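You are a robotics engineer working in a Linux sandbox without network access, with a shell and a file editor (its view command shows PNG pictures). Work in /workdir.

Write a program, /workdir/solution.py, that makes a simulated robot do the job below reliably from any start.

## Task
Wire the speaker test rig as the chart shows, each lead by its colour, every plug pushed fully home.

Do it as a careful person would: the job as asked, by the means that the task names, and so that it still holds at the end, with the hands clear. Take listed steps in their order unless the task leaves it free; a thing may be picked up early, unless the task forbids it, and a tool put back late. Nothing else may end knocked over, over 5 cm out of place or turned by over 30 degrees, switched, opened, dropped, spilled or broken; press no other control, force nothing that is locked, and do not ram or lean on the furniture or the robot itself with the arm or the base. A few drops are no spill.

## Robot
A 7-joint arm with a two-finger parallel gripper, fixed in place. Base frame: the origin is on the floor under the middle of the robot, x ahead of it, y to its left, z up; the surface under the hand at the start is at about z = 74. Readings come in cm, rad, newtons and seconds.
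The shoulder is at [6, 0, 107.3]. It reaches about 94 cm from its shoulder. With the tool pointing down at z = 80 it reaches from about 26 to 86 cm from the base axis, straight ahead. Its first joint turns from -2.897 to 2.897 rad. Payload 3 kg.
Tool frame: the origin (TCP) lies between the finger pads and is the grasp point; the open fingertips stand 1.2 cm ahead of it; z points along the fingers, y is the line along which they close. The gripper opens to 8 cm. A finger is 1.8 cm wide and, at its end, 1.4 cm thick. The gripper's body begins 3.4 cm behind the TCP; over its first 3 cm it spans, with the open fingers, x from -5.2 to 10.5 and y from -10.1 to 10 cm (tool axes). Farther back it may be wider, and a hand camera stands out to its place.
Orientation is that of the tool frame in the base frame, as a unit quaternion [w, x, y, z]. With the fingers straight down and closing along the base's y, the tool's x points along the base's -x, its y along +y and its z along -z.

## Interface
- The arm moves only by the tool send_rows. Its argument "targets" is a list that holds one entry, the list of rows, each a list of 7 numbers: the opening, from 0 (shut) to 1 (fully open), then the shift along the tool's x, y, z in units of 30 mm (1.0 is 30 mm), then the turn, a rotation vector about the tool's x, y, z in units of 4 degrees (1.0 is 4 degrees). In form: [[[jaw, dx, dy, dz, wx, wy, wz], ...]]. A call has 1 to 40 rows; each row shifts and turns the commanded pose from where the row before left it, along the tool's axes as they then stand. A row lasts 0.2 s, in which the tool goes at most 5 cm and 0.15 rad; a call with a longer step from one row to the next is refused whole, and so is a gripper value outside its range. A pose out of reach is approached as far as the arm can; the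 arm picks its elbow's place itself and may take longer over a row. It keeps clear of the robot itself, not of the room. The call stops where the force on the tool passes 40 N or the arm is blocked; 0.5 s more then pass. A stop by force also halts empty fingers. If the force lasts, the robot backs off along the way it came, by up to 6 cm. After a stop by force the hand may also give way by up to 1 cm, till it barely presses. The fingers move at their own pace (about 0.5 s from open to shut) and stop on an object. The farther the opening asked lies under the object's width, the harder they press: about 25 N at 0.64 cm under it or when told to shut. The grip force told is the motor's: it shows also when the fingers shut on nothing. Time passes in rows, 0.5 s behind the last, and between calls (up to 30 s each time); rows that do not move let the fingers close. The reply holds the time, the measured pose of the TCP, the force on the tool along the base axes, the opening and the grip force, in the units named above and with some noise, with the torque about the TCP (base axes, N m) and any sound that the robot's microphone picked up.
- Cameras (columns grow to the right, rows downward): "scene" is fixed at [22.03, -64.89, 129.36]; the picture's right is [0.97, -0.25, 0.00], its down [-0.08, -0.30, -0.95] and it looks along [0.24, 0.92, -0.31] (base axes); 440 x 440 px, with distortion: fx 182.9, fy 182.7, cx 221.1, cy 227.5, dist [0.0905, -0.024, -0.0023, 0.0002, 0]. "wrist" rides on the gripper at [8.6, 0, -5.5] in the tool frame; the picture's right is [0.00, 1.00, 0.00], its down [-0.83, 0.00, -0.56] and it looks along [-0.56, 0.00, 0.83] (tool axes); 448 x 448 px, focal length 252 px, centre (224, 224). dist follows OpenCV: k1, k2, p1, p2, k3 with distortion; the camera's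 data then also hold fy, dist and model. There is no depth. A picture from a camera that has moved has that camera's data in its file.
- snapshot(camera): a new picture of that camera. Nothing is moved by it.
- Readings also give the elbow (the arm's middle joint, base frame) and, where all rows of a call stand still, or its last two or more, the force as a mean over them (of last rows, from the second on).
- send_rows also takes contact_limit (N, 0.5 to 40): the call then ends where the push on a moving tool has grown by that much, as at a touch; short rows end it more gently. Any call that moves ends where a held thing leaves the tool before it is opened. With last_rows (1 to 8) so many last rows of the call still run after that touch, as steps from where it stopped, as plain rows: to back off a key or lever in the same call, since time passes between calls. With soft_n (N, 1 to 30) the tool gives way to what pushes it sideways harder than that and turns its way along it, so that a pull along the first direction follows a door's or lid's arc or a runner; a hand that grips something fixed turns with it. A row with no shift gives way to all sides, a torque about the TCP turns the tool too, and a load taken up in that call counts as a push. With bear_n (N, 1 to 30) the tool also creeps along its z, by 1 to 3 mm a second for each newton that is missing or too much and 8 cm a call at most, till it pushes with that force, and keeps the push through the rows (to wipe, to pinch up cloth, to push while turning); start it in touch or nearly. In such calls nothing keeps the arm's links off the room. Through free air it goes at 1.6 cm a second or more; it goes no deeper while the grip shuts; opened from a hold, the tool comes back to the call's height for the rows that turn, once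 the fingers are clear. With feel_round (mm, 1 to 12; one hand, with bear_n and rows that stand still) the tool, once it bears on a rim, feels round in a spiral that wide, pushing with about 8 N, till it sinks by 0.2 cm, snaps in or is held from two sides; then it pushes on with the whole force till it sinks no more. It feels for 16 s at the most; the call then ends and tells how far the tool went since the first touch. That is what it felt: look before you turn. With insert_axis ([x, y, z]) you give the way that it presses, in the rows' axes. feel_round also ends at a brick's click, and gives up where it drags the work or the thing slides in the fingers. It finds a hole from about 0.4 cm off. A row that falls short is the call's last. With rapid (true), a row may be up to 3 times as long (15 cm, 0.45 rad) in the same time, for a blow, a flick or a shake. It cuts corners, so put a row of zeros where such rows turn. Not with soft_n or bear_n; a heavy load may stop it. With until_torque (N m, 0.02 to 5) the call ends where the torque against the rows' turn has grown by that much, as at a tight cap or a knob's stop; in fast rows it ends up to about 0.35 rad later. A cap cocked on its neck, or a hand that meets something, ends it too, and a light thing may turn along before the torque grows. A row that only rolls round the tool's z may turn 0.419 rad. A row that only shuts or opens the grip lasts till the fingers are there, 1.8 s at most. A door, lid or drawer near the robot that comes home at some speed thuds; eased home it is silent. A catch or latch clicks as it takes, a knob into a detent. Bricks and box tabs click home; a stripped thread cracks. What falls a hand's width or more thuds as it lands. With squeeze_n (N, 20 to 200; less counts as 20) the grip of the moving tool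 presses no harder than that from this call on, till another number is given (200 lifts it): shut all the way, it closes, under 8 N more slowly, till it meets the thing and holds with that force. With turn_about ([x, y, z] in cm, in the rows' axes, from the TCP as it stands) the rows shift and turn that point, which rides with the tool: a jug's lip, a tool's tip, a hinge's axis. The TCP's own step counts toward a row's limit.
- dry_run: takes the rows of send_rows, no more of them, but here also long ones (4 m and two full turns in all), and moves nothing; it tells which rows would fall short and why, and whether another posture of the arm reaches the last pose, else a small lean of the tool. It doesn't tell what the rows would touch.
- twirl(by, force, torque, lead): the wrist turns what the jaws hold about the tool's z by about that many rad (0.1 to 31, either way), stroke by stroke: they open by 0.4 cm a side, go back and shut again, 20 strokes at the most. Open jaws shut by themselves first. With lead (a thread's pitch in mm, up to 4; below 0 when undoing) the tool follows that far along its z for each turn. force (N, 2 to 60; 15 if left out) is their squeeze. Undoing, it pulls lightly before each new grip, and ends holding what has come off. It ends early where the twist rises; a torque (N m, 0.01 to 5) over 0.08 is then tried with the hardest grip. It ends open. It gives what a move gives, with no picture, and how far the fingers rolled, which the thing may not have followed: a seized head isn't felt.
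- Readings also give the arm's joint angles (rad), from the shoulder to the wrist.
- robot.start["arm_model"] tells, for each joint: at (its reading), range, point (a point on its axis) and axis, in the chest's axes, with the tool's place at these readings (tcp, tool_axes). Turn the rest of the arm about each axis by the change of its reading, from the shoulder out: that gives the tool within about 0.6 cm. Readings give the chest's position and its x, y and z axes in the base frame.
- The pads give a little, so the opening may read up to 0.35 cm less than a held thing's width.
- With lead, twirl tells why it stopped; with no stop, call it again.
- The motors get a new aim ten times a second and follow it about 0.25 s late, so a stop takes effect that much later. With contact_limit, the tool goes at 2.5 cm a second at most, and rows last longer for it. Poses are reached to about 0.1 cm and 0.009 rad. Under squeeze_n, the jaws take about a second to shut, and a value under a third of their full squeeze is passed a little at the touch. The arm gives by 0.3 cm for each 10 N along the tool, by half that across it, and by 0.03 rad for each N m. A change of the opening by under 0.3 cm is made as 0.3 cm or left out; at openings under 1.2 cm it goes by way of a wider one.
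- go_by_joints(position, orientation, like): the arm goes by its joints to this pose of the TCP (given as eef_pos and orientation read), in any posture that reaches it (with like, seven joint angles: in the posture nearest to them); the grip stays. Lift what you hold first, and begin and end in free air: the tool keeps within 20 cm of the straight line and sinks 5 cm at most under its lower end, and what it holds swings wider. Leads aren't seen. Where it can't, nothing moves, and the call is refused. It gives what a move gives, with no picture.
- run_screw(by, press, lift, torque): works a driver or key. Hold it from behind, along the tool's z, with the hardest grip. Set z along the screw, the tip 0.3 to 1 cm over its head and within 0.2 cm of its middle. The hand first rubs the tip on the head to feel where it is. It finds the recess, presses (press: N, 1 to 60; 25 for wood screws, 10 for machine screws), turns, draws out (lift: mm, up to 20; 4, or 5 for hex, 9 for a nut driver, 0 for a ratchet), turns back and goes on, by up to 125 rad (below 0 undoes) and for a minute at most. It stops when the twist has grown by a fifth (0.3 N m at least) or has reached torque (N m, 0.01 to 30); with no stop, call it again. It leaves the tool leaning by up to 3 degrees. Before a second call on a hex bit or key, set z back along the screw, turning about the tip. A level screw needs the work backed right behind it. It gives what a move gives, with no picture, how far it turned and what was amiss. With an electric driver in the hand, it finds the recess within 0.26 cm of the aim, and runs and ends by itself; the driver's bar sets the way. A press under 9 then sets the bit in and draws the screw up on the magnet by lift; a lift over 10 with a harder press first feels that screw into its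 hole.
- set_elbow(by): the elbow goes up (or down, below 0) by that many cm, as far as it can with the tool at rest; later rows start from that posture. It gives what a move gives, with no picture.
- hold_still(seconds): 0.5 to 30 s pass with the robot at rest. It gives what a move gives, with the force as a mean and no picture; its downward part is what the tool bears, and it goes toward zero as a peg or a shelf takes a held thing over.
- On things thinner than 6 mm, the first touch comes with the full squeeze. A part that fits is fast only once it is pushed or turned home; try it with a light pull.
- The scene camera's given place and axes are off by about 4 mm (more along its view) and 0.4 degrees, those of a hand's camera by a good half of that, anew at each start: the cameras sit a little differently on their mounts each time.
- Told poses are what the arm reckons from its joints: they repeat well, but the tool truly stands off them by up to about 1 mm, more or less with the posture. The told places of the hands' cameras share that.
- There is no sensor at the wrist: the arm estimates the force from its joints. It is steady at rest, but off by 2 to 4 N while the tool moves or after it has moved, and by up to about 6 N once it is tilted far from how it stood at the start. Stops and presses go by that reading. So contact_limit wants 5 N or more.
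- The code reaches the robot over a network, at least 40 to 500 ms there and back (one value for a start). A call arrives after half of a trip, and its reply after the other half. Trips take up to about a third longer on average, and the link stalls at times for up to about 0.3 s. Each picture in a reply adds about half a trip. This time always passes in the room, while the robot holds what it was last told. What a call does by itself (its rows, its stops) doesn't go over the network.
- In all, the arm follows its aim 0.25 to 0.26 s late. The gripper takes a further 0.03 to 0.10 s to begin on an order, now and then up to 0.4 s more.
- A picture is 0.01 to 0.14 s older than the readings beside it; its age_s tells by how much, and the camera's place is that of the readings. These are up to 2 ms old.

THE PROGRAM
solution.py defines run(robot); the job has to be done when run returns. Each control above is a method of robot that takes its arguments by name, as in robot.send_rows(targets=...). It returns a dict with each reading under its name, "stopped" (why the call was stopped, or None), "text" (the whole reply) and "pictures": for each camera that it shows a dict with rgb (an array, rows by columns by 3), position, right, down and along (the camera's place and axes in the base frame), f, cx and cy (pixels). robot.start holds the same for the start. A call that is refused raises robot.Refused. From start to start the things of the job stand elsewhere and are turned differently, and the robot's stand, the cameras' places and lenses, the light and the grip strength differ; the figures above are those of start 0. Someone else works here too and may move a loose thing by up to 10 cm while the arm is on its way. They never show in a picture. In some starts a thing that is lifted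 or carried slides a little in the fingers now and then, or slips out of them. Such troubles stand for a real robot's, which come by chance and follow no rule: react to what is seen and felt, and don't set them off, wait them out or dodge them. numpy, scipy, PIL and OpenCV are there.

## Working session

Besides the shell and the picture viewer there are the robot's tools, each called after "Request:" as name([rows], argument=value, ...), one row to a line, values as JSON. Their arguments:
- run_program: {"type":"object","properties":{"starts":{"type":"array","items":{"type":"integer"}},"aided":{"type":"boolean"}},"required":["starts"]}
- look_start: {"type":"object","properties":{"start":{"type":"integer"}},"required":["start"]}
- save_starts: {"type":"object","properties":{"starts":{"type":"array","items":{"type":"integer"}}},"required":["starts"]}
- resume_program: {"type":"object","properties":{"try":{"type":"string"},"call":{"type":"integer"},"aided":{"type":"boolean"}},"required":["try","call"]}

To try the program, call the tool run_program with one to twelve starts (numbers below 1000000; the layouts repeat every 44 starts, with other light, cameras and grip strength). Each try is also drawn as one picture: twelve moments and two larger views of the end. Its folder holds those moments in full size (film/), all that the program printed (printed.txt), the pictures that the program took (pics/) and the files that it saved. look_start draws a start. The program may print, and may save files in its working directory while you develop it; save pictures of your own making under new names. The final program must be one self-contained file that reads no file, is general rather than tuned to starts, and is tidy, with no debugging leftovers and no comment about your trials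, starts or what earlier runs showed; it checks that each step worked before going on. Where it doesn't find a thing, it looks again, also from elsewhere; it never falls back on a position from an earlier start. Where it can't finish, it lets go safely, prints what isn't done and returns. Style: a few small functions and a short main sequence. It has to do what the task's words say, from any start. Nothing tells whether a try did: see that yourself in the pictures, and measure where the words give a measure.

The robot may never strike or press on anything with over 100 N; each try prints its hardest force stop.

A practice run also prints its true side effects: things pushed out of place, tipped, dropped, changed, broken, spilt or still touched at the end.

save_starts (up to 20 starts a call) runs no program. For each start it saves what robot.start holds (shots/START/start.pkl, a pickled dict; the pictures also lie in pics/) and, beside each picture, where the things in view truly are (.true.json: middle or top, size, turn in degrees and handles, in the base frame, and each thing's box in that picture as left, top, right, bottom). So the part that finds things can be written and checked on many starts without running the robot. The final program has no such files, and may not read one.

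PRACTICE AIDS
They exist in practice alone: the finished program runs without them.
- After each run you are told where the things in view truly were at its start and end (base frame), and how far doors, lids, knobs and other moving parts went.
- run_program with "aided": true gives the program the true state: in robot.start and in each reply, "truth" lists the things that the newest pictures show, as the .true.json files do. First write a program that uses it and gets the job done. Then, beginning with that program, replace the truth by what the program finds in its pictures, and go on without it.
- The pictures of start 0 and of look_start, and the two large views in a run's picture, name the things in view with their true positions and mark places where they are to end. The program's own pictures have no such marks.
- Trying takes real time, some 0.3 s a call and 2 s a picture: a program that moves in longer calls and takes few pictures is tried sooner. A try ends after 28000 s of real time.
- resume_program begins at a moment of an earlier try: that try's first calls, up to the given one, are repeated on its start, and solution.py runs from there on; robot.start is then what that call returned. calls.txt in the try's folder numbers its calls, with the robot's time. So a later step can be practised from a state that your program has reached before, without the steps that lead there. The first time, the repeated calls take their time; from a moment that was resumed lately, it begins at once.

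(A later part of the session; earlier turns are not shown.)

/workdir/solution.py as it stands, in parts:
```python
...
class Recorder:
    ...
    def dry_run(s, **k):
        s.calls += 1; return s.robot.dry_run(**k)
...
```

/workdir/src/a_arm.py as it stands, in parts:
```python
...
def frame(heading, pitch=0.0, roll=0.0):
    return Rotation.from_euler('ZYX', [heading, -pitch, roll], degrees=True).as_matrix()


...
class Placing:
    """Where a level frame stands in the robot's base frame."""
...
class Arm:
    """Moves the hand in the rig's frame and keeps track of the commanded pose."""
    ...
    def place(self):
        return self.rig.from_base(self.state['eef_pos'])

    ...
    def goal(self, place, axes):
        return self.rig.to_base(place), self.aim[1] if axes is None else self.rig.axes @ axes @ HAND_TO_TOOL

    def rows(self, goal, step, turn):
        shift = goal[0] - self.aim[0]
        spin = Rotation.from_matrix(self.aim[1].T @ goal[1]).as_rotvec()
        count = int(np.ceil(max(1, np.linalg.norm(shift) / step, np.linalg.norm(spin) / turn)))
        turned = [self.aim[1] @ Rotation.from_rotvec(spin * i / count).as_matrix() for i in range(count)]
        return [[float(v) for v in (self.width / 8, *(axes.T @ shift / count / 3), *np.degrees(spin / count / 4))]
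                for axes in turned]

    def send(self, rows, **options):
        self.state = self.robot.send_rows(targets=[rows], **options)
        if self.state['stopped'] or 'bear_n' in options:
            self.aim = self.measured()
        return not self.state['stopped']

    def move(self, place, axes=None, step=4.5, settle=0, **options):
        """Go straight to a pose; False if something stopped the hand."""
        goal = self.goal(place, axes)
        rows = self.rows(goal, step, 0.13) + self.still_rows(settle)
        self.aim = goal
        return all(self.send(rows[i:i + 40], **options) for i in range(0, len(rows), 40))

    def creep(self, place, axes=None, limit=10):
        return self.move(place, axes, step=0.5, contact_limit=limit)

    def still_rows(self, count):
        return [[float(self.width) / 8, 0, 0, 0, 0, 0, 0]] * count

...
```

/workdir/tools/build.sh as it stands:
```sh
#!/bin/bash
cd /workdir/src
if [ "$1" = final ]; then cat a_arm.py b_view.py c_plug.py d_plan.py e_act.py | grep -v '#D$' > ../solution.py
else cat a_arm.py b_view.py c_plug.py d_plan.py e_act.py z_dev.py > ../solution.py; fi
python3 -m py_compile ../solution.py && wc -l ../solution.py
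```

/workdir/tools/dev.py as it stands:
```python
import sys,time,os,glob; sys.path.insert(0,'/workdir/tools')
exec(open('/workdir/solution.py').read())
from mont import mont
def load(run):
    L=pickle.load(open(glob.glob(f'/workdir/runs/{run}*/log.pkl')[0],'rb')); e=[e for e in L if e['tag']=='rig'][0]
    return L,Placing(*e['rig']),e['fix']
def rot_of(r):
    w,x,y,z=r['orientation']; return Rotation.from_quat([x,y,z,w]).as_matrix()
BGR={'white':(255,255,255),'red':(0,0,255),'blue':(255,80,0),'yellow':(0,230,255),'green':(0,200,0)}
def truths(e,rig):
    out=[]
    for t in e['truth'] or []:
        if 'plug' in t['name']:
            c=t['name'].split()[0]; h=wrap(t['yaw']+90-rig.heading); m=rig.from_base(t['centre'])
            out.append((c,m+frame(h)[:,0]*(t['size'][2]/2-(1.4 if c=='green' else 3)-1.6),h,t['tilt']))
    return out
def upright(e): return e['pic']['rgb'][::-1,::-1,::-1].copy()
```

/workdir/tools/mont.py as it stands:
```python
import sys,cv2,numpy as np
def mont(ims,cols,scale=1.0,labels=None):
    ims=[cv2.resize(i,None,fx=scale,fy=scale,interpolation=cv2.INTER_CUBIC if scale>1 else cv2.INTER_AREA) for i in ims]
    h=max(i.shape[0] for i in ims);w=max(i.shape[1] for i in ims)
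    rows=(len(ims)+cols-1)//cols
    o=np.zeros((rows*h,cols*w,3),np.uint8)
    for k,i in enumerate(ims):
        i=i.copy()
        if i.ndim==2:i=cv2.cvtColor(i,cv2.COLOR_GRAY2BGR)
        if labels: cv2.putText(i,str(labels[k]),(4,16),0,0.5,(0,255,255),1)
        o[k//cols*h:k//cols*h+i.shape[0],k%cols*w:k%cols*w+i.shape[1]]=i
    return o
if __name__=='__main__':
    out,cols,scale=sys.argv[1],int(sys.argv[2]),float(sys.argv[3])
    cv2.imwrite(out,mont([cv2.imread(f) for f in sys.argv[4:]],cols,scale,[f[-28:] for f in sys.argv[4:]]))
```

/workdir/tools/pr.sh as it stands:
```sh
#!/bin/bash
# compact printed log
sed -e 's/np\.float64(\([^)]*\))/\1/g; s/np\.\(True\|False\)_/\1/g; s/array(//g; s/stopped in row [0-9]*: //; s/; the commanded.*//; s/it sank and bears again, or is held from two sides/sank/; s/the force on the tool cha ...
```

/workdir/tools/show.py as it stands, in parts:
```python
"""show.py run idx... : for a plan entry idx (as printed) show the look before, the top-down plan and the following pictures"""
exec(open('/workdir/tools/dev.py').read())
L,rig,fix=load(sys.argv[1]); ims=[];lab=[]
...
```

```bash
cd /workdir; tools/pr.sh 011_start26 | head -150
```

```text
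cal [58.891 16.101 -0.058 -0.17 -0.144 0.145 0. 0.004 -0.004] 29 0.09
== 14 green 9 [ -4. -61.1 74.6 -6.6 0.2 -7.2] (0.0, [-0.5 , -0. , 0.98]), -7, 15, 3.0, True, True)
 above [ 0.16 0.05 -0.02 0.33 -0.24 3.44] 0.8
 [40] stop in ['move', 'creep', 'take', 'work_on']: contact
 shut short 1.14 opening 0.00 force 0.0
== 18 red 1 [-8.9 1.9 74.7 4.1 1.4 -1.1] (0.0, [-0.5, -0. , 0.9]), 4, 15, 3.0, True, True)
 above [ 0.1 -0. -0.05 0.71 -1.5 0.66] 0.78
 shut short 0.03 opening 1.32 force 41.4
 held [ 0.35 0.14 -1.12 -0.31 -14.29 0.15] 0.8 guess [ 0.17 -0. -1.01 0. -15. 0. ] front -14.8
 hole [0. 0.06 0.01]
 truth centre [ 0.11 -0.01 0.1 ] 91 -1
 feel [ 2.2 0.04 -0.04] sank
 push 28.4, last advance 0.06, to furthest 0.61
 depth [ 3.09 0.05 -0.01] None
 gap 1 red 0.24 share 0.80 dy -0.01 roll -3 1
== 27 white 0 [ -9.9 -14.1 74.8 19.4 1.7 -0.3] (0.0, [-0.5, 0. , 0.9]), 19, 15, 3.0, True, True)
 above [-0.06 -0.01 -0.03 0.04 0.35 0.19] 0.82
 shut short 0.08 opening 1.30 force 40.6
 held [ 0.22 0.11 -1.13 -0.04 -10.21 0.09] 0.78 guess [ 0.2 0. -1.07 0. -15. 0. ] front -10.7
 hole [ 0. 0.05 -0.02]
 truth centre [ 0.31 -0.21 -0. ] 88 0
 feel [ 1.65 -0.05 0.11] sank
 push 28.4, last advance 0.01, to furthest 2.04
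 depth [ 1.66 -0.05 0.13] None
 gap 0 white 1.45 share 0.80 dy 0.02 roll 2 1
== 33 white 2 [ -7.1 -19.6 74.7 -35.8 -0. 2.9] (0.0, [-0.5 , 0. , 0.91]), -36, 15, 3.0, True, True)
 above [ 0.05 0.07 -0.01 -0.39 0.36 -1.35] 0.81
 shut short 0.01 opening 1.32 force 41.5
 held [ 0.29 0.11 -1.02 -0.08 -13.51 0.06] 0.78 guess [ 0.19 0. -1. 0. -15. 0. ] front -13.5
 hole [ 0. 0.02 -0. ]
 truth centre [ 0.22 -0.11 -0.1 ] 89 0
 feel [1.83 0.02 0.05] sank
 push 27.6, last advance 0.09, to furthest 0.73
 depth [ 2.97 -0.01 0.06] None
 gap 2 white -0.01 share 0.81 dy 0.03 roll 1 1
== 39 red 3 [-4.5 -6.3 74.7 18.4 2.4 1. ] (1.68, [-5.96, -0. , 0.67]), 18, 8, 2.2, False, True)
 above [ 0.11 0.03 -0.02 0.24 -0.32 0.17] 0.85
 shut short 0.02 opening 0.25 force 41.0
 not plugged: None 0.25
 put down at [-8.5 -9.3 0. ]
== 43 yellow 5 [-15.7 -28.7 74.7 28.5 0.2 -1.4] (0.0, [-0.5 , -0. , 0.91]), 28, 15, 3.0, True, True)
 above [ 0.15 0.04 -0.03 -0.66 -0.22 -0.15] 0.78
 shut short 0.03 opening 1.31 force 41.2
 held [ 0.45 0.12 -1.17 0. -14.02 0.11] 0.82 guess [ 0.29 -0. -1.07 0. -15. 0. ] front -14.5
 hole [0. 0.02 0. ]
 truth centre [-0.06 -0.01 0.1 ] 90 1
 feel [ 2.13 0. -0.01] sank
 push 29.4, last advance 0.01, to furthest 0.55
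 depth [ 3.15 -0.03 -0.01] None
 gap 5 yellow -0.17 share 0.75 dy -0.00 roll -1 1
== 49 blue 4 [-11.3 -40.3 74.7 -20.8 0.1 -1.7] (0.0, [-0.5 , -0. , 0.91]), -21, 15, 3.0, True, True)
 above [ 0. 0.06 -0.04 -0.01 -0.13 -0.89] 0.72
 shut short 0.02 opening 1.31 force 40.6
 held [ 0.52 0.14 -1.18 -0.04 -13.61 0.08] 0.8 guess [ 0.23 0. -1.04 0. -15. 0. ] front -14.1
 hole [0. 0.04 0.02]
 truth centre [ 0.03 -0.11 -0. ] 89 0
 feel [ 2.13 0.01 -0.02] sank
 push 26.3, last advance 0.00, to furthest 0.53
 depth [ 3.17 0.02 -0.01] None
 gap 4 blue 0.05 share 0.71 dy -0.00 roll -5 1
== 55 blue 6 [-13. -45.5 74.7 -52.4 0.4 6.3] (0.0, [-0.5 , -0. , 0.91]), -52, 15, 3.0, True, True)
 above [ 0.1 0.01 -0.04 0.7 -0.52 -1.06] 0.72
 shut short 0.03 opening 1.31 force 40.4
 held [ 0.36 0.15 -1.06 -0.12 -14.13 0.15] 0.76 guess [ 0.18 -0. -1.01 0. -15. 0. ] front -14.6
 hole [0. 0.02 0. ]
 truth centre [ 0.05 -0.21 -0.1 ] 91 0
 feel [ 2.09 -0.01 -0.03] sank
 push 26.7, last advance 0.00, to furthest 0.59
 depth [ 3.11 -0.02 0.01] None
 gap 6 blue 0.11 share 0.63 dy -0.05 roll -6 1
== 64 yellow 7 [ -4.2 -31. 74.7 -42.5 -0.7 5.7] (3.12, [-0.2 , 0.2 , 1.41]), -13, 20, 3.6, True, False)
 above [ 0.08 0.04 -0.02 -1.91 -0.83 -0.53] 0.58
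 shut short -0.00 opening 1.32 force 41.2
 not plugged: None 1.32
 put down at [-10.2 -33. -25. ]
== 68 red 3 [-8.1 -9.6 74.7 -2.4 1.2 -2.6] (0.55, [-0.5 , -0. , 0.91]), -2, 15, 3.0, True, True)
 above [ 0.08 0.05 -0.03 0.65 0.06 0.8 ] 0.8
 shut short 0.15 opening 1.31 force 41.1
 held [ 0.58 0.1 -1.27 -0.19 -14.81 0.09] 0.84 guess [ 0.27 0. -1.16 0. -15. 0. ] front -15.3
 hole [0. 0.02 0.01]
 truth centre [-0.07 -0.11 0.2 ] 90 0
 feel [ 2.04 -0.02 0.01] sank
 push 28.5, last advance 0.05, to furthest 0.51
 depth [ 3.19 -0.01 -0.01] None
 gap 3 red 0.10 share 0.81 dy -0.02 roll -3 1
== 77 yellow 7 [ -8.4 -27.7 74.9 3.5 -0.4 -8.9] (3.07, [-7.44, -0. , 4.13]), -14, 20, 2.2, False, False)
 above [ 0.09 0.04 -0. 0.6 -1.28 0.07] 0.67
 shut short 0.07 opening 0.23 force 40.7
 not plugged: None 0.23
 put down at [-13.4 -21.7 0. ]
 [352] stop in ['move', 'creep', 'put_down', 'work_on']: contact
== 81 green 8 [ -3.3 -54.1 74.7 -7. 1.7 0.8] (0.16, [-0.5 , 0. , 1.04]), -7, 26, 3.0, True, True)
 above [ 0.21 -0. -0.05 0.31 -1.77 0.74] 0.72
 shut short 0.09 opening 1.31 force 40.9
 held [ 0.4 0.11 -1.66 -0.01 -35.39 0.02] 0.79 guess [ 0.2 0. -1.36 0. -26. 0. ] front -25.9
 hole [0. 0.01 0.01]
 truth centre [-0.44 -0.31 0.2 ] 91 -1
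 feel [1.25 0.01 0.02] sank
 push 26.4, last advance 0.01, to furthest 0.40
 depth [ 1.7 -0.03 0.04] None
 gap 8 green 0.04 share 0.73 dy 0.01 roll -9 1
== 87 green 9 [ -4. -61.6 74.6 -6.4 1.3 -6. ] (0.08, [-0.5 , -0. , 1.04]), -6, 20, 3.0, True, True)
 above [ 0.15 0.06 -0.03 -0.42 -0.67 2.34] 0.79
 [403] stop in ['move', 'creep', 'take', 'work_on']: contact
 shut short 1.16 opening 0.00 force 0.0
== 94 green 9 [ -3.9 -62.3 74.6 -10.1 1.1 -3.9] (0.1, [-0.5 , 0. , 1.01]), -10, 20, 3.0, True, True)
 above [ 0.2 0.05 -0.03 -0.63 -0.8 1.93] 0.83
 [431] stop in ['move', 'creep', 'take', 'work_on']: contact
 shut short 1.13 opening 0.00 force 0.1
== 98 yellow 7 [ -9.3 -27.8 74.7 178.6 0.3 -4.4] None
== 101 green 9 [ -3.8 -62.6 74.6 -14.8 0.7 -6. ] (0.31, [-0.5 , 0. , 1.07]), -5, 26, 3.3, True, True)
 above [ 0.22 0.03 -0.01 0.18 -0.03 6.72] 0.8
 [456] stop in ['move', 'creep', 'take', 'work_on']: contact
 shut short -0.17 opening 1.32 force 40.3
 held [ 0.76 0.11 -1.47 -0.01 -33.03 0.05] 0.8 guess [ 0.23 -0. -1.1 0. -26. 0. ] front -24.0
 hole [0. 0.03 0.01]
 truth centre [-0.23 -0. -0. ] 90 1
 feel [ 1.36 -0.04 0.05] sank
 push 26.8, last advance 0.01, to furthest 0.31
 depth [ 1.79 -0.08 0.03] None
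 gap 9 green 0.11 share 0.76 dy -0.05 roll -14 1
== 107 yellow 7 [ -9.3 -27.8 74.8 178.2 -0.2 -4.8] None
== 110 yellow 7 [ -8.4 -27.8 74.8 0.1 0.1 3.2] (2.52, [-6.97, -0.19, 4.83]), 13, 8, 2.2, False, False)
 above [-0.03 0.03 -0. -1.86 -0.36 -0.1 ] 0.64
 shut short -0.10 opening 0.26 force 41.1
 not plugged: None 0.26
 put down at [-14.4 -21.8 0.1]
 [498] stop in ['move', 'creep', 'put_down', 'work_on']: contact
== 114 yellow 7 [ -8.3 -27.9 74.8 180.5 4.5 -3.5] None
== 117 yellow 7 [ -8.3 -27.9 74.8 181. 4.4 -4.6] None
== 120 yellow 7 [ -8.3 -27.9 74.8 181.1 4.1 -4.7] None
== 123 yellow 7 [ -8.3 -27.9 74.9 180.7 4.2 -4.7] None
== 126 yellow 7 [ -8.3 -27.9 74.8 180.7 4. -5.1] None
== 129 yellow 7 [ -8.3 -27.9 74.9 180.7 4. -5.3] None
== 132 yellow 7 [ -8.3 -27.9 74.9 180.9 3.6 -5.1] None
== 135 yellow 7 [ -8.3 -27.9 74.9 181. 4.1 -4.4] None
== 138 yellow 7 [ -8.3 -27.9 74.9 180.9 3.9 -4.5] None
== 141 yellow 7 [ -8.3 -27.9 74.9 180.7 4. -4.1] None
== 144 yellow 7 [ -8.3 -27.9 74.8 180.6 3.9 -4.5] None
== 147 yellow 7 [ -8.3 -27.9 74.9 180.9 4.1 -4.7] None
== 150 yellow 7 [ -8.3 -27.9 74.9 180.6 3.9 -4.7] None
== 153 yellow 7 [ -8.3 -27.9 74.9 180.7 4.3 -4.3] None
== 156 yellow 7 [ -8.3 -27.9 74.9 181.1 4.1 -4.7] None
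== 159 yellow 7 [ -8.3 -27.9 74.9 180.8 4.1 -4.6] None
== 162 yellow 7 [ -8.3 -27.9 74.9 180.4 3.8 -5. ] None
== 165 yellow 7 [ -8.3 -27.9 74.9 180.9 4.2 -4.7] None
== 168 yellow 7 [ -8.4 -27.9 74.9 180.8 3.9 -4.7] None
== 171 yellow 7 [ -8.3 -27.9 74.9 181. 3.9 -4.8] None
== 174 yellow 7 [ -8.3 -27.9 74.8 181. 4.3 -5.1] None
== 177 yellow 7 [ -8.3 -27.9 74.9 181. 3.7 -4.7] None
```

```bash
cd /workdir; cat > /tmp/a.py <<'E'
exec(open('tools/dev.py').read())
import re
seen=Counter()
for run in ('011_start13','011_start26'):
    L,rig,fix=load(run)
    for k,e in enumerate(L[:400]):
        if 'r' in e:
            t=e['r']['text']
            for line in t.split('\n'):
                key=re.sub(r'-?[\d.]+','#',line)[:150]
                if not seen[key]: print(run,k,e['tag'],line[:400])
                seen[key]+=1
E
python3 /tmp/a.py | cut -c1-450 | head -40; grep -h "stop in" runs/011_start*/printed.txt | sed 's/.*: stopped/stopped/' | sed 's/[0-9]\+/#/g' | sort | uniq -c; head -c 1500 runs/011_start26/calls.txt
```

```text
011_start13 0 locate_rig time_s: 2.2
011_start13 0 locate_rig eef_pos: [55.18, 2.04, 85.95]
011_start13 0 locate_rig orientation: [-0.003, -0.214, 0.977, -0.001]
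011_start13 0 locate_rig contact_force: [-0.8, 0.4, -0.6]
011_start13 0 locate_rig wrist_torque: [-0.08, -0.21, -0.03]
011_start13 0 locate_rig opening: 8.0
011_start13 0 locate_rig grasp_force: 0.0
011_start13 0 locate_rig joint angles: [-0.047, 0.216, 0.086, 2.424, -0.042, 0.506, -0.36]
011_start13 0 locate_rig elbow: [20.79, 0.01, 136.4]
011_start13 0 locate_rig joints allow a turn about the tool's z of: [2.618, -4.014]
011_start13 0 locate_rig chest position: [0.0, 0.01, 107.3]
011_start13 0 locate_rig chest axes: [[1.0, 0.0, 0.0], [0.0, 1.0, 0.0], [0.0, 0.0, 1.0]]
011_start13 52 look_down out of reach, approached as far as the arm can: row 4 (row 4: joint 1 at its end (1 is at the shoulder); short by 3.5 cm and 0.105 rad)
011_start13 342 inspect_sockets out of reach, approached as far as the arm can: row 4 (row 4: joint 1, 2 at its end (1 is at the shoulder); short by 1.5 cm and 0.0 rad)
011_start26 117 look_down mean force: [-0.32, -0.18, -1.61]
      2 stopped in row #: the force on the tool changed by as much as was asked; the commanded po
     66 stopped in row #: the force on the tool changed by as much as was asked; the commanded pos
      1 stopped in row #: the force on the tool passed its limit at # N (the readings are from af
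1 2.5 s send_rows
2 2.6 s snapshot
3 5.2 s send_rows
4 5.3 s snapshot
5 8.3 s send_rows
6 8.4 s snapshot
7 10.5 s send_rows
8 10.7 s snapshot
9 12.6 s send_rows
10 12.7 s snapshot
11 14.8 s send_rows
12 15.0 s snapshot
13 17.6 s send_rows
14 17.7 s snapshot
15 17.9 s dry_run
16 20.1 s send_rows
17 20.3 s snapshot
18 20.6 s dry_run
19 22.4 s send_rows
20 22.6 s snapshot
21 22.9 s dry_run
22 24.8 s send_rows
23 25.0 s snapshot
24 25.5 s dry_run
25 28.6 s send_rows
26 28.7 s snapshot
27 29.0 s dry_run
28 29.1 s dry_run
29 29.3 s dry_run
30 29.4 s dry_run
31 31.5 s send_rows
32 31.6 s snapshot
33 32.1 s dry_run
34 32.3 s dry_run
35 32.5 s dry_run
36 34.0 s send_rows
37 35.6 s send_rows
38 35.7 s snapshot
39 37.1 s send_rows
40 39.5 s send_rows
41 40.3 s send_rows
42 41.6 s send_rows
43 43.0 s send_rows
44 43.2 s dry_run
45 44.5 s send_rows
46 47.7 s send_rows
47 47.9 s snapshot
48 48.2 s dry_run
49 49.8 s send_rows
50 50.0 s snapshot
51 50.3 s dry_run
52 50.6 s dry_run
53 52.1 s send_rows
54 53.7 s send_rows
55 53.9 s snapshot
56 55.2 s send_rows
57 57.8 s send_rows
58 59.1 s send_rows
59 59.2 s dry_run
60 62.7 s send_rows
61 66.4 s send_rows
62 68.8 s send_rows
63 69.0 s snapshot
64 69.4 s dry_run
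65 70.7 s send_rows
66 71.7 s send_rows
67 79.8 s send_rows
68 81.5 s send_rows
69 83.1 s send_rows
70 84.8 s send_rows
71 85.6 s send_rows
72 87.3 s send_rows
73 88.5 s send_rows
74 88.7 s snapshot
75 89.0 s dry_run
76 90.0 s send_rows
77 91.9 s send_rows
78 92.0 s snapshot
79 92.2 s 
```

```bash
cd /workdir; cat src/a_arm.py > solution.py; cat >> solution.py <<'E'
def run(robot):
    np.set_printoptions(suppress=True, linewidth=200)
    arm = Arm(robot); arm.rig = Placing(58.89, 16.1, 0)
    def show(tag):
        s = arm.state
        print(tag, 't%.1f' % s['time_s'], arm.place.round(2), np.round(s['joint angles'], 2), np.round(s['elbow']), s['stopped'], np.round(s['contact_force'],1))
    def travel(place, axes):
        position, turn = arm.goal(place, axes)
        bearing = float(np.arctan2(position[1], position[0] - 6))
        x, y, z, w = [float(v) for v in Rotation.from_matrix(turn).as_quat()]
        try:
            arm.state = robot.go_by_joints(position=[float(v) for v in position], orientation=[w, x, y, z], like=[bearing, 0.2, 0, 2.3, 0, 0.8, 0])
        except robot.Refused as e:
            print('refused', place, e); return
        arm.aim = position, turn
        show(f'go {place}')
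    travel([-9,-9,86], frame(25,0)); print(arm.state['text'].split('chest axes')[-1])
    arm.send(arm.still_rows(2)); show('still')
    for *p,h,t in [(-8, -13, 88, -25, 25), (-8, -26, 86, 25, 20),(-9, -32, 88, -10, -5), (-8, -46, 86, -30, 10), (-8, -52, 88, 10, 25),(-5,-31,106,0,40)]:
        arm.move(p, frame(h,t), settle=1); show('move')
    travel([-17,-53,96], frame(0,-10))
    travel([-17,-9,96], frame(0,-10))
    travel([-26,-16,92], frame(0,-10))
    travel([-12,-50,92], frame(0,-10))
    travel([-12,-64,92], frame(0,-10))
    travel([-7,-61,85.5], frame(-7,15))
    arm.move([-5.7,-61,80], frame(-7,15)); show('above')
    arm.width=3; arm.creep([-4.5,-61,75.7], limit=8); show('down')
    arm.move([-7,-61,86]); show('up')
    travel([-7,-30,92], frame(80,15))
    travel([-20,-20,90], frame(-100,15))
    travel([-20,-20,90], frame(150,15))
    travel([-20,-20,90], frame(-170,15))
    travel([40,-64,92], frame(0,-10))
    travel([-12,7,92], frame(0,-10))
    arm.send(arm.still_rows(2)); show('still')
    print(robot.dry_run(targets=[arm.rows(arm.goal([30,-64,80], frame(0,0)),400,6)])['text'])
    print(robot.dry_run(targets=[arm.rows(arm.goal([-3,-64,80], frame(0,15)),400,6)])['text'])
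E
```

```text
(no output)
```

Request:
run_program(starts=[26])

```text
start 26: the program ran to its end; ended at 58 s after 26 calls; force stops 0; side effects: none; picture: runs/012_start26/film.png
truly, at the start (base frame, cm): white lead middle [39.5, -5.2, 74.3]; white plug middle [50.0, 2.2, 74.7], turned -70.0 degrees; white plug middle [52.4, -4.4, 74.7], turned -70.0 degrees; red lead middle [39.0, 13.4, 74.3]; red plug middle [51.1, 18.0, 74.7], turned -85.0 degrees; red plug middle [51.7, 11.0, 74.7], turned -85.0 degrees; blue lead middle [36.0, -23.0, 74.4]; blue plug middle [48.6, -24.6, 74.7], turned -110.0 degrees; blue plug middle [46.5, -30.2, 74.7], turned -111.0 degrees; yellow lead middle [34.2, -20.7, 74.5]; yellow plug middle [44.1, -12.3, 74.7], turned -62.0 degrees; yellow plug middle [46.7, -18.8, 74.7], turned -69.0 degrees; green lead middle [43.8, -40.4, 74.3]; green plug middle [55.7, -38.1, 74.7], turned -96.0 degrees; green plug middle [55.0, -45.1, 74.7], turned -96.0 degrees
truly, at the end (base frame, cm): white lead middle [39.5, -5.2, 74.3]; white plug middle [50.0, 2.2, 74.7], turned -70.0 degrees; red lead middle [39.0, 13.4, 74.3]; red plug middle [51.1, 18.0, 74.7], turned -85.0 degrees; red plug middle [51.7, 11.0, 74.7], turned -85.0 degrees; blue lead middle [36.0, -23.0, 74.4]; blue plug middle [48.6, -24.6, 74.7], turned -110.0 degrees; blue plug middle [46.5, -30.2, 74.7], turned -111.0 degrees; yellow lead middle [34.2, -20.7, 74.5]; yellow plug middle [44.1, -12.3, 74.7], turned -62.0 degrees
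14. -13. 136.] None [-1.9 -0.8 -0.3]
move t11.9 [ -8.1  -45.97  86.03] [-1.45  0.43  0.79  2.34 -0.72  0.41  0.44] [ 14. -18. 134.] None [ 0.6  1.4 -0.7]
move t13.9 [ -8.02 -51.97  88.03] [-1.9   0.75  1.09  2.26 -0.76  0.38 -0.48] [  5. -25. 128.] None [-1.3  0.   0.6]
move t16.2 [ -5.05 -30.94 105.96] [-2.55  0.48  2.1   2.66 -0.68  0.13  0.12] [  1. -12. 137.] None [-1.6  0.1  0.8]
go [-17, -53, 96] t19.5 [-17.01 -52.99  96.  ] [-1.33  0.13  0.57  2.22 -0.24  0.96 -0.61] [ 13. -10. 138.] None [-1.2  1.  -1.3]
go [-17, -9, 96] t22.8 [-17.02  -8.99  95.97] [ 0.18 -0.29  0.    2.67  0.04  0.93  0.16] [  5.  -0. 140.] None [-0.8 -0.3 -1.3]
go [-26, -16, 92] t24.2 [-26.   -15.99  92.05] [ 0.   -0.52 -0.    2.99  0.    0.85  0.  ] [ -3.  -0. 139.] None [ 0.4 -0.6  0.1]
go [-12, -50, 92] t26.8 [-12.   -49.97  92.05] [-0.99  0.24  0.33  2.17 -0.23  0.9  -0.5 ] [ 16. -11. 136.] None [-1.   0.9 -1.8]
go [-12, -64, 92] t28.3 [-12.03 -64.11  92.02] [-1.22  0.52  0.44  1.77 -0.4   1.05 -0.59] [ 17. -20. 131.] None [-1.6 -0.6 -1.3]
go [-7, -61, 85.5] t30.0 [ -7.   -61.02  85.49] [-1.34  0.6   0.54  2.01 -0.28  0.42 -0.54] [ 16. -22. 129.] None [-1.5 -0.6  0.3]
above t31.1 [ -5.69 -61.03  80.07] [-1.25  0.73  0.46  1.95 -0.33  0.35 -0.5 ] [ 18. -24. 126.] None [-0.2 -1.9  1. ]
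down t33.5 [ -4.54 -60.97  75.72] [-1.18  0.83  0.4   1.87 -0.35  0.3  -0.48] [ 20. -25. 123.] None [-1.5 -1.1  0.3]
up t34.8 [ -7.02 -60.94  85.92] [-1.33  0.58  0.53  2.02 -0.25  0.42 -0.55] [ 16. -22. 130.] None [ 0.2 -0.2  0.8]
go [-7, -30, 92] t37.0 [ -7.01 -29.98  91.96] [-1.82  0.55  1.44  2.41 -0.43  0.75 -1.46] [ 10. -19. 134.] None [-0.6 -0.1  0. ]
go [-20, -20, 90] t41.2 [-20.   -20.    89.97] [-1.2  -1.13  1.48  2.82  1.1   1.03  1.  ] [  4.  29. 122.] None [-0.9 -0.7 -1.1]
go [-20, -20, 90] t46.0 [-20.01 -20.02  89.99] [-1.94  1.29  1.67  2.66 -1.1   1.46 -1.94] [  3. -31. 117.] None [-0.7  0.7 -1.5]
go [-20, -20, 90] t52.1 [-20.02 -20.01  90.02] [-1.48 -1.46  1.47  2.64  1.18  1.62  1.98] [ 11.  32. 112.] None [-2.   1.3 -0.3]
refused [40, -64, 92] it found no way there; nothing moved
go [-12, 7, 92] t56.7 [-11.96   7.02  91.95] [ 0.8   0.08 -0.3   2.38  0.15  0.84  0.38] [ 15.   6. 138.] None [-1.   0.7 -1.4]
still t57.8 [-11.97   6.99  91.97] [ 0.8   0.08 -0.3   2.38  0.15  0.84  0.39] [ 15.   6. 138.] None [-0.8  0.4 -1.3]
would fall short: row 1 (row 1: the arm is stretched; short by 19.0 cm and 0.035 rad; no clear posture reaches the last pose from here)
every row is in reach
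```

```bash
cd /workdir; tools/pr.sh 011_start36 | grep -v -e held -e hole -e truth -e feel -e depth | cut -c1-200 | head -70
```

```text
cal [41.021 49.355 44.998 -0.058 -0.153 -0.362 -0. 0.001 0.002] 29 0.08
== 14 red 1 [-18.9 -2.4 74.8 20.4 0.2 2.6] (0.0, [-0.5 , -0. , 0.91]), 20, 15, 3.0, True, True)
 above [ 0.1 0.02 -0.04 -0.03 -1.11 0.09] 0.73
 shut short -0.00 opening 1.30 force 37.0
 push 26.1, last advance 0.01, to furthest 0.52
 gap 1 red 0.08 share 0.71 dy 0.07 roll 4 1
== 20 white 0 [-13.7 -16.8 74.8 -9.3 0.7 -6.9] (0.0, [-0.5 , 0. , 0.91]), -9, 15, 3.0, True, True)
 above [ 0.03 0.02 -0.01 -0.19 -0.96 2.75] 0.79
 shut short 0.03 opening 1.30 force 37.2
 push 28.4, last advance 0.01, to furthest 0.68
 gap 0 white 0.02 share 0.79 dy 0.01 roll 0 1
== 26 red 3 [-11.1 -13. 74.8 -34.6 -0.1 2.8] (0.0, [-0.5 , -0. , 0.91]), -35, 15, 3.0, True, True)
 above [ 0.09 -0.01 -0.04 0.13 -0.72 0.36] 0.75
 shut short -0.02 opening 1.32 force 36.6
 push 25.5, last advance 0.01, to furthest 0.52
 gap 3 red 0.01 share 0.74 dy 0.05 roll 4 1
== 32 white 2 [-14.6 -23.1 74.8 -33.1 -0.3 1.9] (0.12, [-0.9 , -0. , 0.92]), -33, 15, 3.0, True, True)
 above [ 0. 0.06 -0.02 0.28 0.43 -0.41] 0.83
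 shut short 0.09 opening 1.32 force 37.5
 push 28.0, last advance 0.01, to furthest 0.89
 gap 2 white 0.06 share 0.82 dy 0.01 roll -1 1
== 38 blue 6 [ -8.7 -50. 74.7 -11.1 1.1 -4. ] (0.0, [-0.5, -0. , 0.9]), -11, 15, 3.0, True, True)
 above [ 0.07 -0.01 -0.04 -0.24 -1.35 1.09] 0.76
 shut short -0.04 opening 1.32 force 37.4
 push 25.7, last advance 0.00, to furthest 0.55
 gap 6 blue 0.17 share 0.66 dy 0.04 roll 5 1
== 44 blue 4 [ -6.5 -42.5 74.7 -54.1 0.4 8.4] (1.66, [-8.2 , -0.38, 0.66]), -47, 8, 2.2, False, True)
 above [ 0.09 -0.01 0. 1.67 0.04 -1.82] 0.67
 shut short 0.02 opening 0.29 force 37.2
 not plugged: None 0.29
 put down at [ -8.5 -44.5 0. ]
== 48 green 8 [-10. -60.9 74.7 -17.7 1.1 -0.6] (0.0, [-0.5 , -0. , 0.92]), -18, 15, 3.0, True, True)
 above [ 0.14 -0.01 -0.04 -0.18 -1.44 -0.99] 0.74
 shut short 0.07 opening 1.30 force 36.1
 push 27.5, last advance 0.04, to furthest 0.94
 gap 8 green 0.79 share 0.74 dy -0.02 roll -0 1
== 54 green 9 [-11.7 -67.4 74.7 -38.9 2. 6. ] (0.0, [-0.5 , -0. , 0.89]), -39, 15, 3.0, True, True)
 above [ 0.04 0.04 -0.03 1.01 -1.25 0.42] 0.62
 shut short 0.06 opening 1.30 force 36.9
 push 27.2, last advance 0.01, to furthest 0.57
 gap 9 green 0.07 share 0.66 dy -0.07 roll -3 1
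== 60 blue 4 [ -6.1 -42. 74.7 -64.5 0.4 9.4] (1.68, [-8.83, -0.23, 0.69]), -61, 8, 2.2, False, True)
 above [ 0.05 -0.03 -0.01 0.71 -0.32 -1.12] 0.73
 shut short 0.03 opening 0.29 force 37.1
 not plugged: None 0.29
 put down at [-11.1 -44. 0. ]
== 64 blue 4 [ -7.6 -40.7 74.7 -48.6 -0.2 7.3] (1.59, [-7.01, 0.01, 0.66]), -46, 8, 2.2, False, True)
 above [ 0.07 0.05 -0.01 0.21 0.25 -1.08] 0.76
 shut short 0.02 opening 0.24 force 37.0
 not plugged: None 0.24
 put down at [ -8.6 -44.7 0. ]
== 68 yellow 7 [ -4.9 -28.2 74.7 3.4 2.4 2.1] (0.0, [-0.5 , 0. , 0.89]), 3, 15, 3.0, True, True)
 above [ 0.1 0. -0.04 -0.49 -1.2 -0.26] 0.76
 shut short -0.00 opening 1.32 force 36.9
 push 29.3, last advance 0.01, to furthest 0.62
 gap 7 yellow 0.04 share 0.70 dy 0.01 roll 3 1
== 74 blue 4 [ -7.3 -42.6 74.7 -59.7 1.7 7.5] (2.02, [-7.95, 0.11, 0.75]), -61, 20, 2.2, False, True)
 above [ 0.06 0.07 -0.02 -0.4 -1.6 0.08] 0.71
 shut short 0.01 opening 0.24 force 37.1
 not plugged: None 0.24
 put down at [ -8.3 -34.6 0. ]
== 78 blue 4 [ -8.2 -35.4 74.7 -8.6 0.7 4. ] (0.43, [-0.5 , -0. , 0.99]), -24, 26, 2.8, True, True)
 above [ 0.1 -0.03 -0.03 -0.55 -1.44 -3.47] 0.74
 shut short -0.10 opening 1.33 force 36.8
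 push 26.6, last advance 0.11, to furthest 0.58
 gap 4 blue 0.02 share 0.75 dy -0.07 roll -6 1
== 84 yellow 5 [ -5.6 -22.3 74.7 43.9 0. -7. ] (5.36, [-0.5 , -0. , 0.92]), 14, 15, 4.3, True, False)
 above [ 0.06 0.05 -0.02 0.93 -0.22 -0.87] 0.79
 [404] stop in ['move', 'creep', 'take', 'work_on']: contact
 shut short 3.41 opening 0.00 force 0.0
```

```bash
cd /workdir; tools/pr.sh 011_start36 | grep -v -e held -e hole -e truth -e feel -e depth | cut -c1-200 | tail -n +71; grep -c . runs/011_start36/calls.txt; python3 tools/show.py 011_start36 84 88
```

```text
== 88 yellow 5 [ -5.7 -22.3 74.8 43.8 0.3 -8.1] (4.85, [-0.9 , 0.2 , 1.36]), 24, 15, 3.0, True, False)
 above [ 0. -0.02 -0.01 -0.02 -0.17 0.9 ] 0.77
 [420] stop in ['move', 'creep', 'take', 'work_on']: contact
 shut short 2.98 opening 0.00 force 0.1
== 92 yellow 5 [ -5.6 -22.3 74.8 44.1 0. -7.4] (3.16, [-9.96, 0.29, 0.69]), 38, 20, 2.2, False, False)
 above [-0.03 -0.02 -0.01 -1.4 -1. 1.05] 0.64
 [436] stop in ['move', 'creep', 'take', 'work_on']: contact
 shut short 0.00 opening 0.23 force 37.2
 not plugged: None 0.23
 put down at [ -8.6 -30.3 0. ]
 [450] stop in ['move', 'look_from', 'look_down', 'plug_in_loose_ends']: the force on the tool passed its limit at 60 N (the readings are from af
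== 96 yellow 5 [ -8.8 -27.5 74.8 35.4 0.1 -9. ] (0.14, [-0.5 , -0. , 0.91]), 25, 15, 3.3, True, True)
 above [-0.02 -0.06 -0.01 -0.71 -0.38 -0.49] 0.75
 shut short 0.22 opening 1.30 force 37.1
 push 30.1, last advance 0.01, to furthest 0.47
 gap 5 yellow 0.07 share 0.75 dy 0.04 roll 4 1
 gap 0 white 0.04 share 0.78 dy -0.01 roll 1 3
 gap 1 red 0.08 share 0.77 dy 0.01 roll 2 3
 gap 2 white 0.10 share 0.83 dy -0.01 roll -4 3
 gap 3 red 0.06 share 0.74 dy -0.03 roll 8 3
 gap 4 blue 0.10 share 0.78 dy 0.02 roll -1 3
 gap 5 yellow 0.03 share 0.75 dy 0.02 roll 3 3
 gap 6 blue 0.09 share 0.72 dy 0.04 roll 2 3
 gap 7 yellow 0.06 share 0.79 dy 0.01 roll 3 3
 gap 8 green 0.59 share 0.75 dy -0.00 roll 4 3
 gap 9 green 0.01 share 0.51 dy -0.07 roll -7 3
 push 29.3, last advance 0.02, to furthest 1.06
 gap 0 white 0.06 share 0.77 dy -0.02 roll -0 3
 gap 1 red 0.07 share 0.77 dy -0.02 roll -1 3
 gap 2 white 0.09 share 0.81 dy -0.02 roll -1 3
 gap 3 red 0.07 share 0.75 dy -0.01 roll 7 3
 gap 4 blue 0.14 share 0.77 dy 0.02 roll -0 3
 gap 5 yellow 0.04 share 0.77 dy 0.03 roll 3 3
 gap 6 blue 0.12 share 0.74 dy 0.05 roll -2 3
 gap 7 yellow 0.08 share 0.79 dy 0.02 roll 1 3
 gap 8 green 0.14 share 0.72 dy -0.02 roll 6 3
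 gap 9 green 0.04 share 0.50 dy -0.05 roll -7 3
All ten plugs are home.
calls 521 pictures 97 time 666.2
522Traceback (most recent call last):
  File "/workdir/tools/show.py", line 3, in <module>
    L,rig,fix=load(sys.argv[1]); ims=[];lab=[]
              ~~~~^^^^^^^^^^^^^
  File "<string>", line 5, in load
NameError: name 'pickle' is not defined. Did you forget to import 'pickle'?
```

View /workdir/v/a.png

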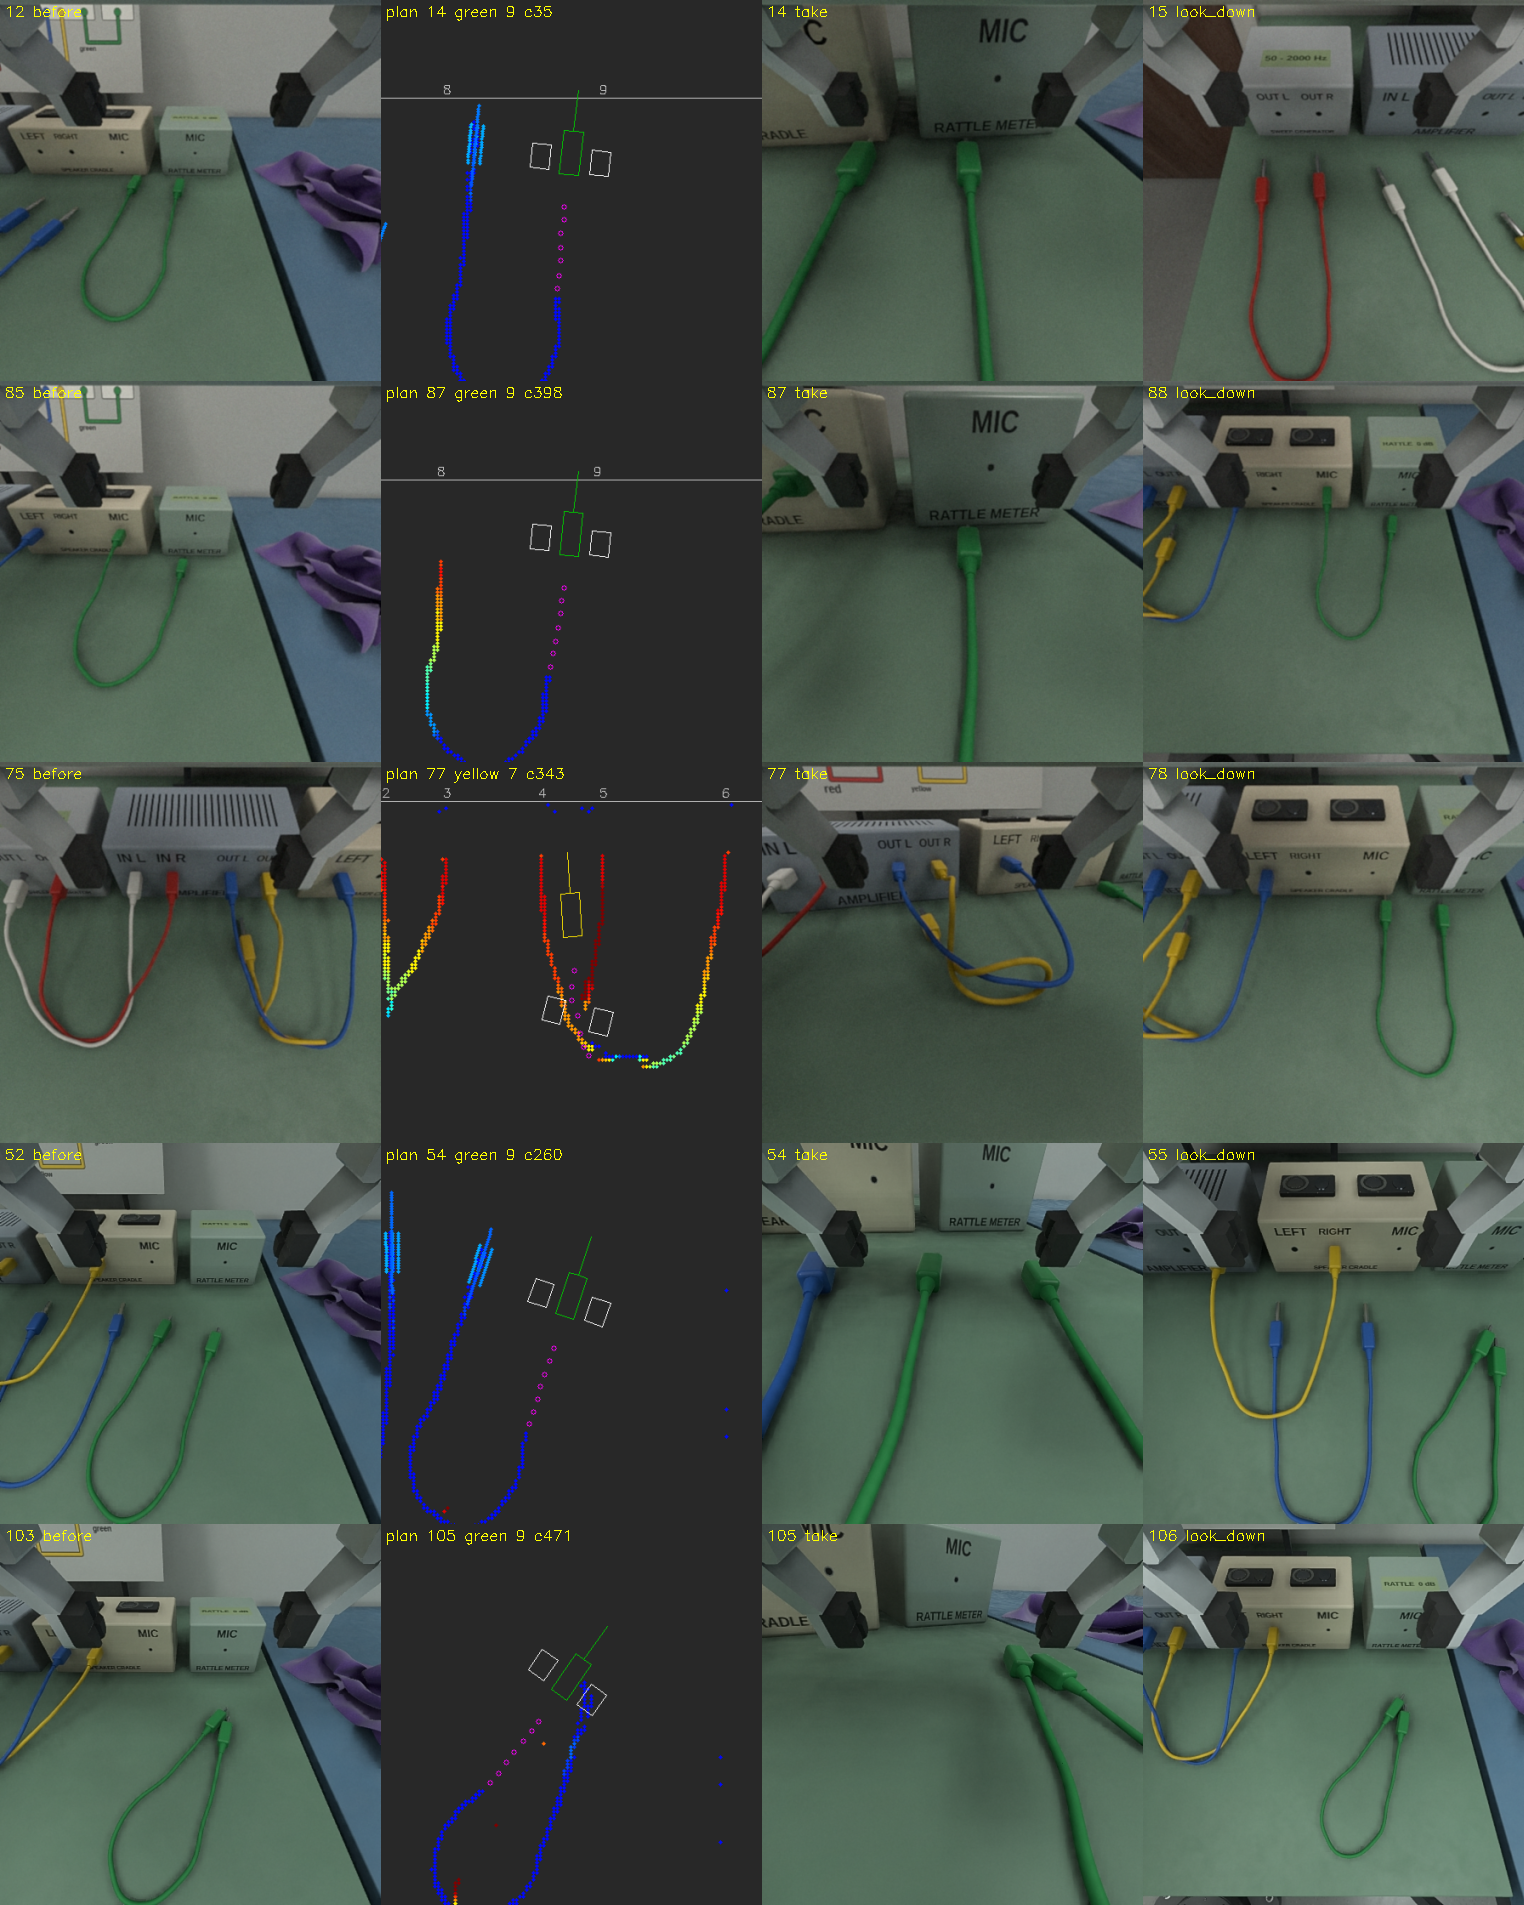

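```bash
cd /workdir; tools/build.sh; python3 tools/show.py 011_start36 84 92 p93 p94 p95 p96
```

```text
992 ../solution.pyTraceback (most recent call last):
  File "/workdir/tools/show.py", line 5, in <module>
    if a[0]=='p': k=int(a[1:]); ims.append(upright(L[k])); lab.append(f"{k} {L[k]['tag']} c{L[k]['call']}"); continue
                                           ~~~~~~~^^^^^^
  File "<string>", line 17, in upright
KeyError: 'pic'
```

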